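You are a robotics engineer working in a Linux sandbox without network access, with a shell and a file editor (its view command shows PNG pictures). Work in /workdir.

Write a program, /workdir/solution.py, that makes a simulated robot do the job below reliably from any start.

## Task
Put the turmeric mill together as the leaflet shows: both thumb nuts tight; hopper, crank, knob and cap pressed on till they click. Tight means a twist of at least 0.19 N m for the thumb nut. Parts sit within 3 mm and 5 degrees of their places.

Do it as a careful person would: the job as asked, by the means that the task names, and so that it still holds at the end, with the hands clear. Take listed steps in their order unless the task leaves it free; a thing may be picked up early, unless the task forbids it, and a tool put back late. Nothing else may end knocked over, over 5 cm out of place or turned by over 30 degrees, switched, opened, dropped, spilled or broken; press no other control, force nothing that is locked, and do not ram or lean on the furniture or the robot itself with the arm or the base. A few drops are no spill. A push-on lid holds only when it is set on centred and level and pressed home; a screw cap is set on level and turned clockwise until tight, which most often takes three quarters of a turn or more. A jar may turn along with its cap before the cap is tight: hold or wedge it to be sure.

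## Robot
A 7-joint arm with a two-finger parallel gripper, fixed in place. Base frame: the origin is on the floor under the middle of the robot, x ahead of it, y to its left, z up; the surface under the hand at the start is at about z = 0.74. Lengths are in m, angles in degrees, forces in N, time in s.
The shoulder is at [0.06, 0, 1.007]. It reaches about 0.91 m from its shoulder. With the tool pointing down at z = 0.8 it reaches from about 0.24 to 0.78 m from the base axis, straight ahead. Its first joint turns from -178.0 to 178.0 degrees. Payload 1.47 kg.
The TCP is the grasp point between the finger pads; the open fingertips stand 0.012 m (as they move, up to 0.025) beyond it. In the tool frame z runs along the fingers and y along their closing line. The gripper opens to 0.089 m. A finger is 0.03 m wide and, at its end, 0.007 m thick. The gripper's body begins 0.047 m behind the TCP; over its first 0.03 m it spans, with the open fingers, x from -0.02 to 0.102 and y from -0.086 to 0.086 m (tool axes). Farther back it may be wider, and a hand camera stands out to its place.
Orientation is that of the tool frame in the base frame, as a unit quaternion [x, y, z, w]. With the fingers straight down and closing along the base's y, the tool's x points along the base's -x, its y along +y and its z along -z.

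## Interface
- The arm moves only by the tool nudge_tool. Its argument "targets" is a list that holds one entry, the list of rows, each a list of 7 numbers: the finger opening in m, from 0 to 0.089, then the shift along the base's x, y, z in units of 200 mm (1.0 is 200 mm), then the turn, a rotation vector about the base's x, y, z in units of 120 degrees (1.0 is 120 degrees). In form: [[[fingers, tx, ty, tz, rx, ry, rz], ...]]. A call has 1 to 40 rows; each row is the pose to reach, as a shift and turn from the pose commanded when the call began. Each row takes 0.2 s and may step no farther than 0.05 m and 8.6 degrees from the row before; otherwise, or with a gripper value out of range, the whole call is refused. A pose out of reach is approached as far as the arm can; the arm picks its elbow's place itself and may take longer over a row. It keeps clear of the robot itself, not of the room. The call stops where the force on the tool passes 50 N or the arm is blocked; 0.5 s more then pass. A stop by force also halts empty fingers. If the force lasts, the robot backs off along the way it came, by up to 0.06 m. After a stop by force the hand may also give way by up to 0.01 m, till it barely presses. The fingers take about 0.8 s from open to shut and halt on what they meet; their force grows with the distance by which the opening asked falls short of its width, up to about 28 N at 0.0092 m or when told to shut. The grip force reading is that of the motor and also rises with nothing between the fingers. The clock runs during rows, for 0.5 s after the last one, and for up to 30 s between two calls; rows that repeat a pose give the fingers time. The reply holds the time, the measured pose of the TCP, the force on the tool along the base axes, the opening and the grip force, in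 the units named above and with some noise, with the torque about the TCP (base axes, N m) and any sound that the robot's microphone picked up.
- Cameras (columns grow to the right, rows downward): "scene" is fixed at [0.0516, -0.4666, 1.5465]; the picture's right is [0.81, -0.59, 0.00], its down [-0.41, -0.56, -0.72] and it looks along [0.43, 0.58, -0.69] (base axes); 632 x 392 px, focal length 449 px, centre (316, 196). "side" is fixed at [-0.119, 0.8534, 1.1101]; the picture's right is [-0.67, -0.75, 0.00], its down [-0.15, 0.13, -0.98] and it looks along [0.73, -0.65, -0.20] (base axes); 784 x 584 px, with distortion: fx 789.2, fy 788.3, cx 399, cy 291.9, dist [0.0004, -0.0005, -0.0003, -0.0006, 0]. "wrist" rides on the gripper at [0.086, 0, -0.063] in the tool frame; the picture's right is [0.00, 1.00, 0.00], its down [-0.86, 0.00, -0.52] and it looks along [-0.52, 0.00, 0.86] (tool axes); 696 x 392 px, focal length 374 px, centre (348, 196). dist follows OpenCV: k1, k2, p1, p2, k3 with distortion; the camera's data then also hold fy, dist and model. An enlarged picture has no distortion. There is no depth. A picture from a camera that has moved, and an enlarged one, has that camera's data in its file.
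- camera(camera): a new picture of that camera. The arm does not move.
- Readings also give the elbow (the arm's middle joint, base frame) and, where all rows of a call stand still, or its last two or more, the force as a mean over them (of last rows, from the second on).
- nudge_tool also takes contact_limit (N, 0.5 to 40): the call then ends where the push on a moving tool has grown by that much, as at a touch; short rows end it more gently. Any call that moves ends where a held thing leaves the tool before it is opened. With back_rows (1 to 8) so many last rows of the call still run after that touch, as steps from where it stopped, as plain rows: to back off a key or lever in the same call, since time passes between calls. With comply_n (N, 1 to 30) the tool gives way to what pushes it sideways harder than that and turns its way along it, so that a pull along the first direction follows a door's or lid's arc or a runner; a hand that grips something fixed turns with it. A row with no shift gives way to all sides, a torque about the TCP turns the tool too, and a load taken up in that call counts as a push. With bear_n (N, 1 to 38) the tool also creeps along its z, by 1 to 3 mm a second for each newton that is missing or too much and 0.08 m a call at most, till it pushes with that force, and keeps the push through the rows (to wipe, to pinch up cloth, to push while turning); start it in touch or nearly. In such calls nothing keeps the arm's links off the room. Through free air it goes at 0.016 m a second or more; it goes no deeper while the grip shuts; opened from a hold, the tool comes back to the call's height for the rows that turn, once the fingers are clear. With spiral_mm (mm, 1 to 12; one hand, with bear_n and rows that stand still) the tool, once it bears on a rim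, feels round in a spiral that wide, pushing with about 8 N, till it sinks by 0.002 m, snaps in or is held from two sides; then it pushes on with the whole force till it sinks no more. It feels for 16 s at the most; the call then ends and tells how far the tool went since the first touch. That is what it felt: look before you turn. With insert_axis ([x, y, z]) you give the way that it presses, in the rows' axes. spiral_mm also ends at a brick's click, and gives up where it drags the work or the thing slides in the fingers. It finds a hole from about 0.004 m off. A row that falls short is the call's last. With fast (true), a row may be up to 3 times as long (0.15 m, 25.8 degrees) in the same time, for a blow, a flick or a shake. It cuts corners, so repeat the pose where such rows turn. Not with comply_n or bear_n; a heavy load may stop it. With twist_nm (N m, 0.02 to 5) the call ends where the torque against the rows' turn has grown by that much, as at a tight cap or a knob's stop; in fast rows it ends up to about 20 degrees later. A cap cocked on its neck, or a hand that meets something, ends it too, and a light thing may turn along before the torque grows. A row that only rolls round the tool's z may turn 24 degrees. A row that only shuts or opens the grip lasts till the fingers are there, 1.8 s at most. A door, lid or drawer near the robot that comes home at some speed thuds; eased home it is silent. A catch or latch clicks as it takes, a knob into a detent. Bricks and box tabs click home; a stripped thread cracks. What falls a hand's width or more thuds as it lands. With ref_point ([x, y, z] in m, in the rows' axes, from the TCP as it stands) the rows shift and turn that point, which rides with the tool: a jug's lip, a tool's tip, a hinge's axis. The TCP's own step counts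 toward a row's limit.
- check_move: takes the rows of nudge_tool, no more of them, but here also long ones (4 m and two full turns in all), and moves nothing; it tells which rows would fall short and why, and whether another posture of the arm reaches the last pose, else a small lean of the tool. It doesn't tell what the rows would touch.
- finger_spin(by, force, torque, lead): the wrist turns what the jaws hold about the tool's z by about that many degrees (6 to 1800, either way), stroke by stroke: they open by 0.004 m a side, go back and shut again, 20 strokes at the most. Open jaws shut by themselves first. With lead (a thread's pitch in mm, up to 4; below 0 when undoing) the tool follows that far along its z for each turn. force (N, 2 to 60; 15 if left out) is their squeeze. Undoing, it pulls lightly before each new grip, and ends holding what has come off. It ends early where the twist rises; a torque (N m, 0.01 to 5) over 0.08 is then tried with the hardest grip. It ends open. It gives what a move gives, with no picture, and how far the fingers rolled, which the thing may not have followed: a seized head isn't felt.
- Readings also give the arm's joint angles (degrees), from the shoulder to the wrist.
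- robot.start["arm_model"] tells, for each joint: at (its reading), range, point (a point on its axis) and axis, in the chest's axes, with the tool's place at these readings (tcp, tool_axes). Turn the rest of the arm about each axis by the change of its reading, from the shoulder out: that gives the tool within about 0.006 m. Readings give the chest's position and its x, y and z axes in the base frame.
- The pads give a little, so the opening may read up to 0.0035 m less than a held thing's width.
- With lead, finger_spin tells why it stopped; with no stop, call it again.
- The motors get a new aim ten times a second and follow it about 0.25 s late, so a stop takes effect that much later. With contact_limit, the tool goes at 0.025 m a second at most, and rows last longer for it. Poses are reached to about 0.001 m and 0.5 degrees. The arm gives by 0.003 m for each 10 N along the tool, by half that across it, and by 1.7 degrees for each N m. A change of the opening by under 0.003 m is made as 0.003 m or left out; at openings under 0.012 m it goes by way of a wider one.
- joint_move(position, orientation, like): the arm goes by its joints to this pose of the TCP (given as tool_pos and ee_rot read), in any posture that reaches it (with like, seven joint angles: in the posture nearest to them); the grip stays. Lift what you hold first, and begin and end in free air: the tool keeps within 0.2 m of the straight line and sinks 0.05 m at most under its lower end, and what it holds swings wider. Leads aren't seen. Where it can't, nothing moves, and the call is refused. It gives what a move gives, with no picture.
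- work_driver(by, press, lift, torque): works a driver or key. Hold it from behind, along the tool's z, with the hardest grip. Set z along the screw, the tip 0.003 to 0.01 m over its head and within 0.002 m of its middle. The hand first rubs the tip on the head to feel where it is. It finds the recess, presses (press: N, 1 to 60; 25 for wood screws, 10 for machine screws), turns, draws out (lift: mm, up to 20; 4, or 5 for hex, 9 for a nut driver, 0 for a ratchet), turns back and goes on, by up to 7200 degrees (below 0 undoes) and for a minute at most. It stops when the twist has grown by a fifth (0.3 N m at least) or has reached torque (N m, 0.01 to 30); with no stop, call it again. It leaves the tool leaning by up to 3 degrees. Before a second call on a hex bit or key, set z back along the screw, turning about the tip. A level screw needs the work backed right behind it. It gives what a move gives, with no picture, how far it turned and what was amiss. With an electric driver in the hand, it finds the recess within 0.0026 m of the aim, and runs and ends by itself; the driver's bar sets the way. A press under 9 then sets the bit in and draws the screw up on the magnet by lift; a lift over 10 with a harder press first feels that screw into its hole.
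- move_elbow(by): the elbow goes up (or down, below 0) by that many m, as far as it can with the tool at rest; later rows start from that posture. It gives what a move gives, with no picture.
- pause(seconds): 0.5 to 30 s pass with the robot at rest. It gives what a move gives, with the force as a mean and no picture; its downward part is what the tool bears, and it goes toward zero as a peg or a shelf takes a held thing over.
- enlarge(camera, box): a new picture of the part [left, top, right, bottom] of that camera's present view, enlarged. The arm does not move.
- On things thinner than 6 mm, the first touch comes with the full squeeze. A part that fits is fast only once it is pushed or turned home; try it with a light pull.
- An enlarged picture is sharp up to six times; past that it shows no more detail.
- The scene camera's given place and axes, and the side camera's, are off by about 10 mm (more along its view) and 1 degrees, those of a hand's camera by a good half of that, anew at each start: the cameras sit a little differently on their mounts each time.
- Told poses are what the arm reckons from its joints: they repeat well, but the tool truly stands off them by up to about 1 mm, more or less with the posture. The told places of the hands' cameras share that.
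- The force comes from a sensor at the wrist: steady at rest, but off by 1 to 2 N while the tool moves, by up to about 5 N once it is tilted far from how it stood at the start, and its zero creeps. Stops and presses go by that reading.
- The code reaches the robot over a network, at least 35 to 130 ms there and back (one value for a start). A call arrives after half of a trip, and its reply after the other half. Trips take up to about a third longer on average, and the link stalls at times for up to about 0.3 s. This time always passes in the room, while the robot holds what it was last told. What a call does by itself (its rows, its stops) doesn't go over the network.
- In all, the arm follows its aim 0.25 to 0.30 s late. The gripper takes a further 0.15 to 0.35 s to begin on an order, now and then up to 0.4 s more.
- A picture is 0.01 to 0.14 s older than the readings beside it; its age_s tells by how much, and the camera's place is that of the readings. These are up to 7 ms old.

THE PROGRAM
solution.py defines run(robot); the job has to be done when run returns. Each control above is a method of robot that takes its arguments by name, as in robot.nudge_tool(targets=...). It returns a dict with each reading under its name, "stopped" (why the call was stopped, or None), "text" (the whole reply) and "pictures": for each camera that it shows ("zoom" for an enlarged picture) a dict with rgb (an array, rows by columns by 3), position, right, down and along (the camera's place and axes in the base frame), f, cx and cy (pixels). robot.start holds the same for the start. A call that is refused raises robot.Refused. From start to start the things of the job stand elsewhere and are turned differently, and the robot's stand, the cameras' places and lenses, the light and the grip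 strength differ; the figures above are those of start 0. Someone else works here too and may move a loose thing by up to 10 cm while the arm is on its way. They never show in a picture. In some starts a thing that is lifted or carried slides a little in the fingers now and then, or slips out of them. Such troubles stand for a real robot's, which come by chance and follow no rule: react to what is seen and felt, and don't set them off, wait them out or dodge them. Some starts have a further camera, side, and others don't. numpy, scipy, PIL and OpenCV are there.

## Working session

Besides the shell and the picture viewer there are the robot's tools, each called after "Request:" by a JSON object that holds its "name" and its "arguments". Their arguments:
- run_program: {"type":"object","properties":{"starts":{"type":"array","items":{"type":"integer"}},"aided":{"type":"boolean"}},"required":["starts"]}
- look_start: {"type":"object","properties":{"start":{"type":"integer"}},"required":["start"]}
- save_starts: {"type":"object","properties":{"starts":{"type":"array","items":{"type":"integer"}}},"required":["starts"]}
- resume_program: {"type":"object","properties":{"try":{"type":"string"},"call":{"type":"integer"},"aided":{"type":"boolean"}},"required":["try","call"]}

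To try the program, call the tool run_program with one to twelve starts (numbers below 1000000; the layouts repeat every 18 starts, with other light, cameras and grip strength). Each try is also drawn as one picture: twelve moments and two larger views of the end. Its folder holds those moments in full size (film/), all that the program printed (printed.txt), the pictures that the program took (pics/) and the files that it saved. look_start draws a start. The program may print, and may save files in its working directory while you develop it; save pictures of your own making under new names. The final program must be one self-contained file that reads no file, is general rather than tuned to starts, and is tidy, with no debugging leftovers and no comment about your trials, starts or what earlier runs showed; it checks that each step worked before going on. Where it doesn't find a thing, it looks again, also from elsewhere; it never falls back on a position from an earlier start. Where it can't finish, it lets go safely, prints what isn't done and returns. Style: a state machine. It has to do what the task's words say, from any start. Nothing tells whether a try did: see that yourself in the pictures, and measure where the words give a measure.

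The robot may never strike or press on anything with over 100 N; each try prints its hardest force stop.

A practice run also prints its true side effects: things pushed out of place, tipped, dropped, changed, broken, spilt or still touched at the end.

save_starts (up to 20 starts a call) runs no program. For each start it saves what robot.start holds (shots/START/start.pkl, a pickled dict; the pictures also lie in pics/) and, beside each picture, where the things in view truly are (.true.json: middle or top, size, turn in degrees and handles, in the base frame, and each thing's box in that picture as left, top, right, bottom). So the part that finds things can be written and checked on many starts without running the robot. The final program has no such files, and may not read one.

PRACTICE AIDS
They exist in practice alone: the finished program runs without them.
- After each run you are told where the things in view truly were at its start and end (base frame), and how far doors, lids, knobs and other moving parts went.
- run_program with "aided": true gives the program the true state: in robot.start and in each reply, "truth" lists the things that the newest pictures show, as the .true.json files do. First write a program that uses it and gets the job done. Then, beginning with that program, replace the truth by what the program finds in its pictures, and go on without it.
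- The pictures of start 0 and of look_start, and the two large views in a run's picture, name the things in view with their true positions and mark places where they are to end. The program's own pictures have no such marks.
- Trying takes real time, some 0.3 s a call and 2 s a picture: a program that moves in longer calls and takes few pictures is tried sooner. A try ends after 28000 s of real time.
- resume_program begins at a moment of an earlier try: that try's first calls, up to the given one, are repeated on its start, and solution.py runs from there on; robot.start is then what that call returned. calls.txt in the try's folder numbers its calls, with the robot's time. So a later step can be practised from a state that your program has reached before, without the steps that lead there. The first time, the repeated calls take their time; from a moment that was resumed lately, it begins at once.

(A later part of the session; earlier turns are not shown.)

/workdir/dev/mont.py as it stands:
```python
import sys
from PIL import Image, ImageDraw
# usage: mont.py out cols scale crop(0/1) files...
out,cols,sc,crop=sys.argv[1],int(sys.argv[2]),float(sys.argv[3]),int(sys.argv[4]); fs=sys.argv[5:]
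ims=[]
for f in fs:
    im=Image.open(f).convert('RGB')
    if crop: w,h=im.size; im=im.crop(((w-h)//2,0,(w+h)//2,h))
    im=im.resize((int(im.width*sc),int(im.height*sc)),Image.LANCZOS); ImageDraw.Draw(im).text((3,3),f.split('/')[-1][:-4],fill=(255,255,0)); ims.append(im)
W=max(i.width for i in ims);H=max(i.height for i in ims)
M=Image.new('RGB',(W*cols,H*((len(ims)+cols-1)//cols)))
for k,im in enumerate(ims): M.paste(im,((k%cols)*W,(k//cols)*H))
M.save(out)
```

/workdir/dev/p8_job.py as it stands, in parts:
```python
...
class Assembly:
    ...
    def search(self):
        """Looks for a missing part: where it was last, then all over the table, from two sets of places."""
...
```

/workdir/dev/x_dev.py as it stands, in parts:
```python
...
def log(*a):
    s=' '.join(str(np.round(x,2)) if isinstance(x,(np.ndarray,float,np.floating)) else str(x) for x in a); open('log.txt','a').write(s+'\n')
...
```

View /workdir/pics/m.png

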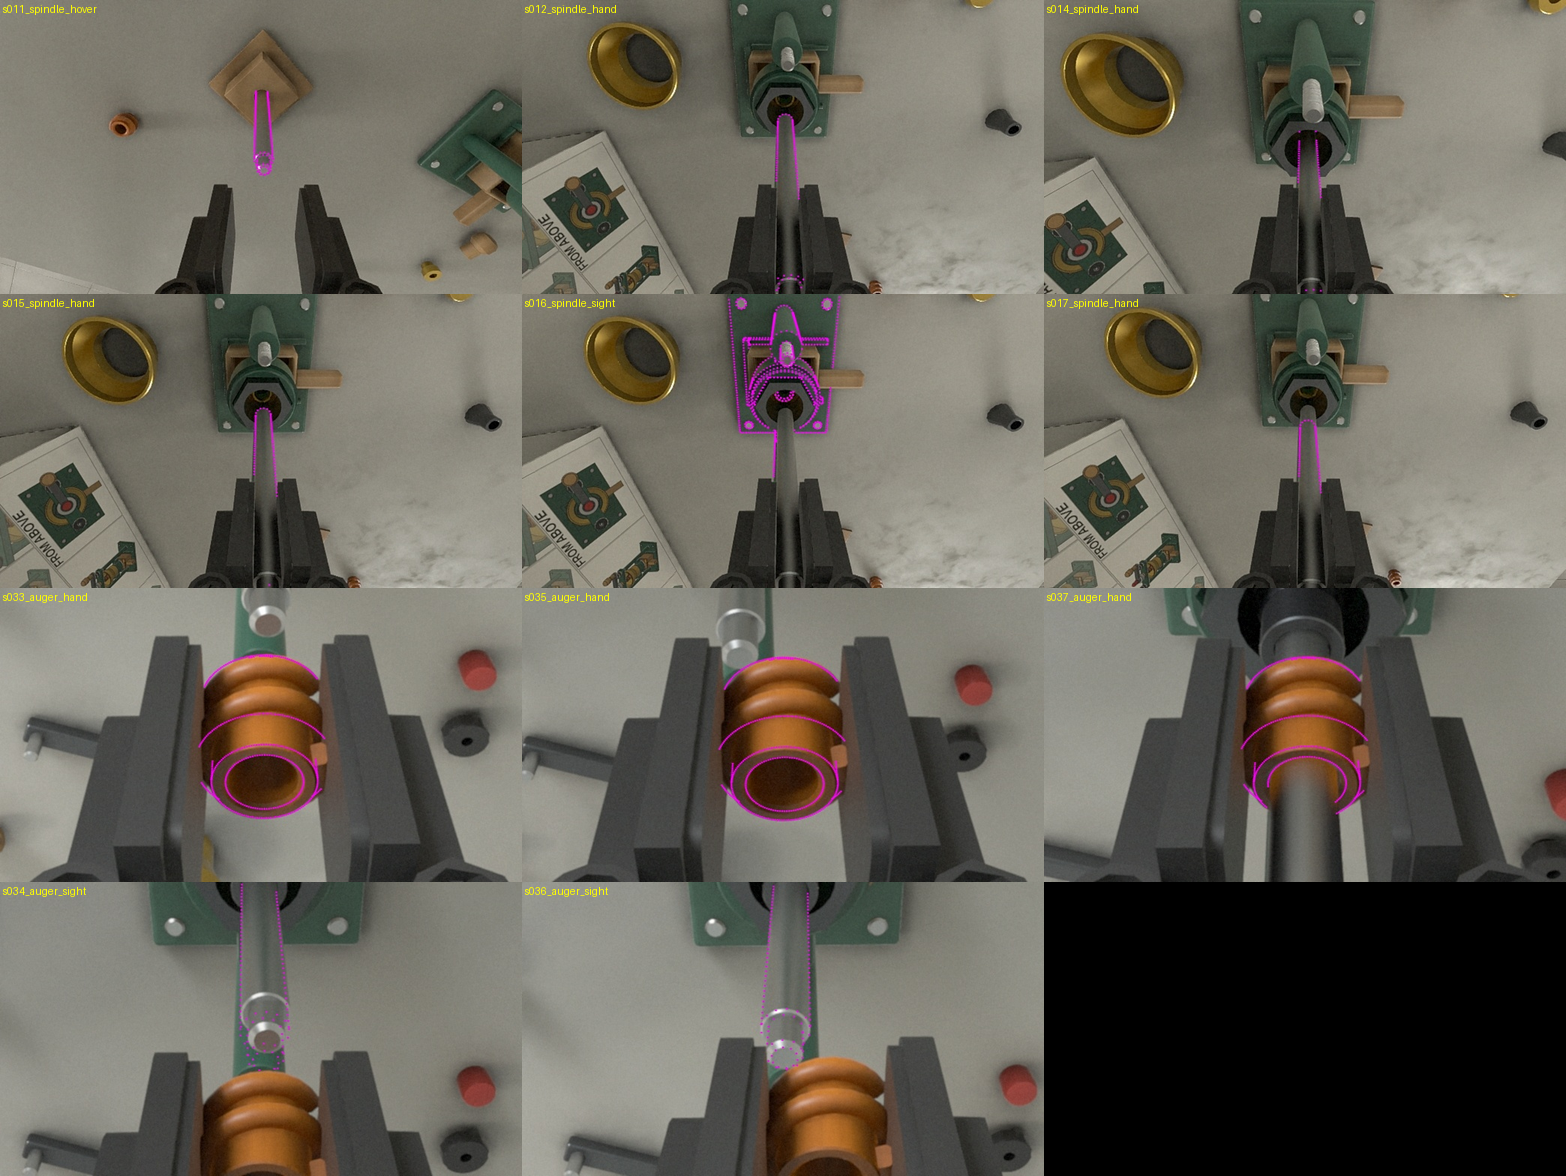

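```bash
cd /workdir && for s in 1 2 4; do echo S$s; python3 - $s <<'E'
import re,sys
L=open(f'/workdir/runs/024_start{sys.argv[1]}/log.txt').read().split('\n'); out=[]
def nums(s): return [round(float(x),1) for x in re.findall(r'-?\d+\.?\d*',s)]
for l in L:
    if l.startswith('== pick'): out.append('\n'+l[8:14]+('' if 'seat' in l else '*'))
    elif l.startswith('  found'): out.append('f'+l.split(']')[-1].split()[0][1:])
    elif l.startswith('  inhand'): a=l.split(']'); n=nums(a[0]); out.append(f'h({n[0]},{n[1]}'+(f',z{n[2]},p{nums(a[1])[1]}' if abs(n[2])>.05 else '')+')'+a[2].split()[0][1:])
    elif l.startswith('  sight'): a=l.split(']'); n=nums(a[0]); out.append(f's({n[0]},{n[1]})'+a[1].strip(' [').replace('0.','.').replace(' ',''))
    elif l.startswith('  measure'): out.append('m'+re.search(r'\[\((.*?)\)',l).group(1).replace(' 0.','.'))
    elif l.startswith('!!'): out.append('!!')
print(' '.join(out)[:1900])
E
done
```

```text
S1

ring b f.91 h(0.2,0.1).81 s(-0.5,0.8).55 h(-0.0,0.1).85 m-0.4,.81 
bush #* f.9 !! 
bush #* 
bush #* f.88 h(-0.1,0.1).84 
scoop  
scoop  f.64 h(0.5,0.2,z0.1,p0.1).62 s(-0.1,1.2).75 m0.0,.78 
spindl f.62 h(0.2,-0.1).67 s(-0.5,0.1).57 h(0.2,0.0).67 m-0.2,.63 
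spacer f.88 h(0.1,0.1).82 s(-0.9,0.5).62,.83 h(-0.1,0.0).86 m1.7,.82 
cone b f.81 h(0.0,0.2).85 s(-1.7,0.6).58,.88 h(0.1,-0.0).85 m-0.1,.63 
auger  
auger  f.74 h(0.5,0.4).72 s(0.8,1.1).62,.52 h(-0.1,-0.0).73 s(-0.9,0.5).64,.8 h(0.1,0.1).75 m-0.8,.7 
hopper f.65 h(-0.0,0.1).58 s(-0.6,0.0).62 h(0.3,0.0).63 m-0.2,.67 m-1.1,.64 
bridge f.66 h(-0.2,-0.1).63 s(-0.3,0.1).67 h(0.0,0.3,z0.6,p2.5).71 m-0.0,.51 
bush # f.87 h(-0.0,0.1).85 s(-0.8,0.1).58,.8 h(-0.1,0.0).9 m-0.5,.92 
thumb * f.79 h(-0.1,0.1).85 
thumb  f.77 h(-0.0,0.1).89 s(-50.3,0.3).5 h(0.1,0.0).9 m-0.7,.84 
thumb  f.85 h(-0.2,0.1).89 s(49.5,0.2).54 h(0.1,-0.0).92 m-1.0,.85 
finene f.69 h(-0.5,0.2).78 s(-0.2,0.1).55,.78 h(0.0,0.0).73 m-0.0,.58 
crank  f.7 h(-0.0,0.1,z0.3,p5.2).73 s(-0.4,0.1).56,.7 h(-0.0,-0.1).63 m1.2,.56 m-0.2,.44 
cap #4 f.81 h(0.1,0.1).92 s(-0.4,0.0).56,.43 h(0.1,0.0).91 m1.5,.9 m0.5,.93 
knob #* f.93 h(-0.2,0.2,z0.1,p0.0).73 
knob # f.89 h(0.2,0.1).93 s(66.1,-0.3).68,.83 h(-0.0,-0.0).89 m2.1,.6 m1.6,.17 m-0.8,.28 m0.5,.18 !! 
knob #* !! !! !! !! !! !! !! !!
S2

ring b f.89 h(0.0,0.1).92 s(-0.4,0.3).68 h(-0.0,0.0).92 m-0.3,.88 
cap #5* f.86 h(0.2,0.1).91 
bush #* f.89 h(-0.2,0.1).84 
auger * f.63 h(0.5,0.1).73 
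scoop * f.56 h(0.0,-0.1,z-0.3,p0.6).89 
scoop  f.69 h(0.4,0.1,z0.1,p0.1).71 s(0.2,0.8).86 m0.1,.68 
spindl f.68 h(-0.4,0.1).78 s(-0.4,-0.1).7 h(0.7,-0.0).7 m-0.2,.72 
spacer f.94 h(-0.1,0.1).9 s(-0.4,-0.2).65,.9 h(-0.0,-0.0).94 m0.9,.92 
cone b f.82 h(-0.0,0.1).84 s(-0.4,-0.4).73,.9 h(0.0,0.0).84 m-0.0,.91 
auger  f.72 h(0.0,0.3).76 s(-0.3,-0.4).72,.85 h(0.0,0.1).76 m-1.1,.73 
hopper 
hopper f.64 h(-0.1,0.1).65 s(-0.1,0.0).7 h(0.3,-0.0).68 m-0.0,.7 m-1.0,.7 
bridge f.61 h(-0.0,0.2,z1.0,p0.8).64 s(-0.5,-0.3).74 h(-0.0,0.1).7 m-0.5,.64 
bush # f.89 h(-0.3,0.1).87 s(-0.3,-0.4).64,.86 h(-0.1,-0.0).91 m-0.6,.91 
thumb  f.85 !! 
thumb  f.83 !! 
thumb  f.83 h(0.0,0.1).9 s(-50.1,-0.0).62 h(0.3,-0.0).92 m-0.3,.81 
thumb * f.76 !! 
thumb * f.44 h(3.8,0.1,z-1.5,p14.8).66 
thumb  
thumb  f.83 h(-0.7,0.1).92 s(49.5,-0.0).54 h(0.1,0.0).92 m-0.5,.8 
finene f.69 !! 
finene f.67 !! 
finene f.68 h(-0.1,0.1).86 s(-0.5,-0.2).65,.79 h(-0.0,0.0).85 m-0.3,.59 
crank * f.61 h(-0.1,0.5).67 
crank  f.63 h(0.1,-0.0).73 s(0.2,0.1).63,.0 h(0.0,0.1).73 m1.2,.69 m-0.5,.67 
cap #5 f.86 h(0.4,0.1).93 s(0.0,0.1).66,.85 h(0.1,-0.0).94 m1.5,.96 m1.1,.96 
knob #* f.91 h(0.2,-0.0,z-0.2,p0.0).74 
knob # f.89 h(0.2,0.1).9 s(66.4,0.2).81,.82 h(0.1,0.0).92 m2.5,.79 m1.6,.37 m-2.0,.64
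S4

ring b f.94 h(-0.0,0.2).96 s(-0.4,0.4).66 h(-0.0,0.0).93 m-0.0,.92 
scoop * f.62 h(-0.6,0.1).97 
scoop  f.72 h(0.1,0.1).75 s(-0.1,0.6).92 m-0.1,.85 
spindl f.77 h(0.3,0.1,z0.1,p-0.0).93 s(0.1,0.4).72 h(0.1,-0.0).78 m0.0,.82 
spacer f.88 h(-0.1,0.2).82 s(-0.2,0.2).74,.92 h(0.0,0.1).88 m-0.9,.84 
cone b f.87 h(-0.3,0.2).86 s(-0.2,0.3).73,.92 h(-0.0,0.1).87 m1.8,.82 
auger  f.71 h(0.4,0.4).77 s(0.4,1.5).75,.92 h(-0.1,0.0).79 m0.4,.71 
hopper f.7 h(-0.3,0.3).67 s(-0.2,0.1).74 h(0.3,0.0).69 m0.9,.8 m-0.5,.79 
bridge* f.78 h(-0.3,0.1,z-0.2,p-0.0).83 
bridge f.81 h(-0.4,0.3).67 s(-0.0,0.3).71 h(-0.1,-0.0).65 m0.9,.74 
bush # f.95 h(-0.1,0.2).88 s(-0.3,0.1).66,.9 h(-0.0,0.0).93 m-0.1,.94 
thumb  
thumb  
thumb  f.88 h(0.0,0.2).92 s(-50.0,0.2).73 h(0.0,0.0).9 m0.3,.87 
thumb  f.84 h(-0.3,0.2).94 s(49.7,0.2).68 h(0.1,0.0).93 m-0.2,.91 
finene f.77 h(-0.8,0.3).84 s(0.3,0.2).66,.78 h(-0.0,0.0).85 m0.2,.83 
crank  
crank  f.78 h(-0.5,0.2).78 s(0.5,-0.0).66,.0 h(0.3,-0.1).75 m-0.1,.57 m-0.9,.68 
cap #3 f.92 h(-0.1,0.2).91 s(0.2,0.2).66,.51 h(-0.0,0.0).93 m2.3,.97 m1.2,.96 
knob #* f.84 h(-0.1,0.2).88 
knob #* 
knob #* f.97 h(0.5,0.2,z-0.4,p0.0).87 
knob # f.94 h(-0.6,0.3).94 s(66.3,0.1).66,.86 h(-0.3,-0.0).91 m2.7,.25 m-1.5,.26 m-0.3,.2 !! 
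knob #* !! 
knob #* 
knob #* 
knob #* 
knob #* 
knob #* 
knob #* !! !! !! !! !! !! !!
```

```bash
cd /workdir && sed -n "/pick bush/,\$p" runs/024_start1/log.txt | head -12 | cut -c1-150; grep -B8 -A8 "14.8" runs/024_start2/log.txt | grep -v route| cut -c1-170; python3 dev/mont.py pics/m.png 3 0.75 0 runs/024_start1/*crank_hand.jpg runs/024_start1/*bridge_hand.jpg $(ls runs/024_start2/*thumb_nut_hover.jpg | sed -n 5p) $(ls runs/024_start2/*thumb_nut_hand.jpg | sed -n 3p) runs/024_start2/*crank_sight.jpg runs/024_start1/*cap_sight.jpg runs/024_start4/*cap_sight.jpg
```

```text
== pick bush #58 t 94.9 [0.52, 0.14, 0.741] tilt 0 lean 0 cost 0.9 [0.47 0.04 0.74]
  found [-0.07 -0.32 -0.17] [0. 0. 0.] 0.9 s007
   #65 nudge_ 5 t 104.6 [-15.6 -96.9  10.8] F [-0.1  0.3 -0.1] w 38.9  
!! recover what the fingers met is not as wide as the bush #67 107.8 [-15.6 -96.9  10.8]
== pick bush #68 t 109.0 [0.521, 0.14, 0.74] tilt 0 lean 0 cost 0.94 [0.47 0.04 0.74]
  stock + bush(0.47,0.13)0.48 - bush(0.52,0.14)0.00 s008
  search bush #73 t 114.7
== pick bush #73 t 114.7 [0.47, 0.128, 0.741] tilt 0 lean 0 cost 0.5 [0.47 0.04 0.74]
  found [-0.18 -0.39 -0.17] [0. 0. 0.] 0.88 s009
   #81 nudge_ 5 t 125.2 [  -3.  -147.9   11.5] F [0.1 0.2 0. ] w 38.9  
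  set_down bush #83 t 128.0
  route 1 9 z 92 cpu 0.03
!! recover the arm was stopped on its way (stopped in row 16: the held thing left the tool; the commanded pose is now the measured one) #377 726.9 [ -68.7 -234.7   59.4]
  search thumb nut #379 t 729.7
  stock + thumb nut(0.40,0.05,T90)0.61 -  s066
== pick thumb nut #383 t 735.8 [0.401, 0.057, 0.753] tilt 90 lean -35 cost 4.62 [0.41 0.15 0.74]
  found [ 0.1  -2.48  0.02] [ 0.   0.  -0.2] 0.44 s067
   #390 nudge_ 5 t 745.0 [  22.6 -218.9   18.8] F [-0.1 -1.1  0.6] w 41.5  
  set_down thumb nut #392 t 748.1
  inhand [ 3.78  0.11 -1.5 ] [ 0.  14.8 -0. ] 0.66 [ -75.4 -212.3   19. ] s068
   #395 nudge_ 2 t 753.7 [ -76.5 -210.4   13.4] F [ 0.2 -0.4  0.9] w 24.1 stopped in row 3: the force on the tool changed by as much a 
== pick thumb nut #397 t 756.3 [0.407, 0.154, 0.74] tilt 0 lean 0 cost 0.83 seat
  stock + thumb nut(0.41,0.15)0.64 - thumb nut(0.41,0.15)0.24 s069
  search thumb nut #402 t 764.3
== pick thumb nut #402 t 764.3 [0.409, 0.149, 0.74] tilt 0 lean 0 cost 0.84 seat
  found [-0.05 -0.18 -0.15] [0. 0. 0.] 0.83 s070
   #410 nudge_ 5 t 772.7 [ -73.4 -210.4    6.8] F [ 0.1 -0.6  0.8] w 41.2  
  lower_in thumb nut #412 t 775.6
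--
   #479 nudge_ 6 t 1032.3 [ -0.7  -0.5 153.1] F [-0.2 -0.6  0. ] w 33.1  
  inhand [-0.01  0.03  0.  ] [ 0.  0. -0.] 0.85 [ -0.7  -0.4 153.1] s082
  measure fineness ring 0 [-0.04 -0.16 -0.27] [-0.1 -0.3 -0. ] [(-0.3, 0.59), (-0.4, 0.58), (8.1, 0.27)] s083
== pick crank #486 t 1038.7 [0.658, -0.032, 0.74] tilt 0 lean 0 cost 3.44 [ 0.62 -0.1   0.74]
  found [ 0.25 -0.24  0.03] [ 0.   0.  -0.3] 0.61 s084
   #493 nudge_ 5 t 1048.9 [165.4  71.5   9.4] F [-0.3 -0.6  1.8] w 23.5  
  set_down crank #495 t 1052.0
  inhand [-0.12  0.53  0.  ] [-0.   0.1 -0.5] 0.67 [170.2   2.6  14.8] s085
   #498 nudge_ 2 t 1056.3 [170.2   2.9  -0.2] F [-0.1 -0.7  0.8] w 8.1 stopped in row 5: the force on the tool changed by as much a 
== pick crank #500 t 1059.2 [0.621, -0.096, 0.74] tilt 0 lean 0 cost 0.74 seat
  found [-0.   -0.13 -0.02] [0. 0. 0.] 0.63 s086
   #508 nudge_ 5 t 1068.9 [170.8   2.2   2.2] F [-0.4 -0.6  0.8] w 38.0  
  lower_in crank #510 t 1071.8
  inhand [ 0.06 -0.04  0.  ] [ 0.   0.  -0.2] 0.73 [  0.1  -0.4 198.9] s087
  sight [  0.16   0.11 184.96] [0.63, 0.0] s088
```

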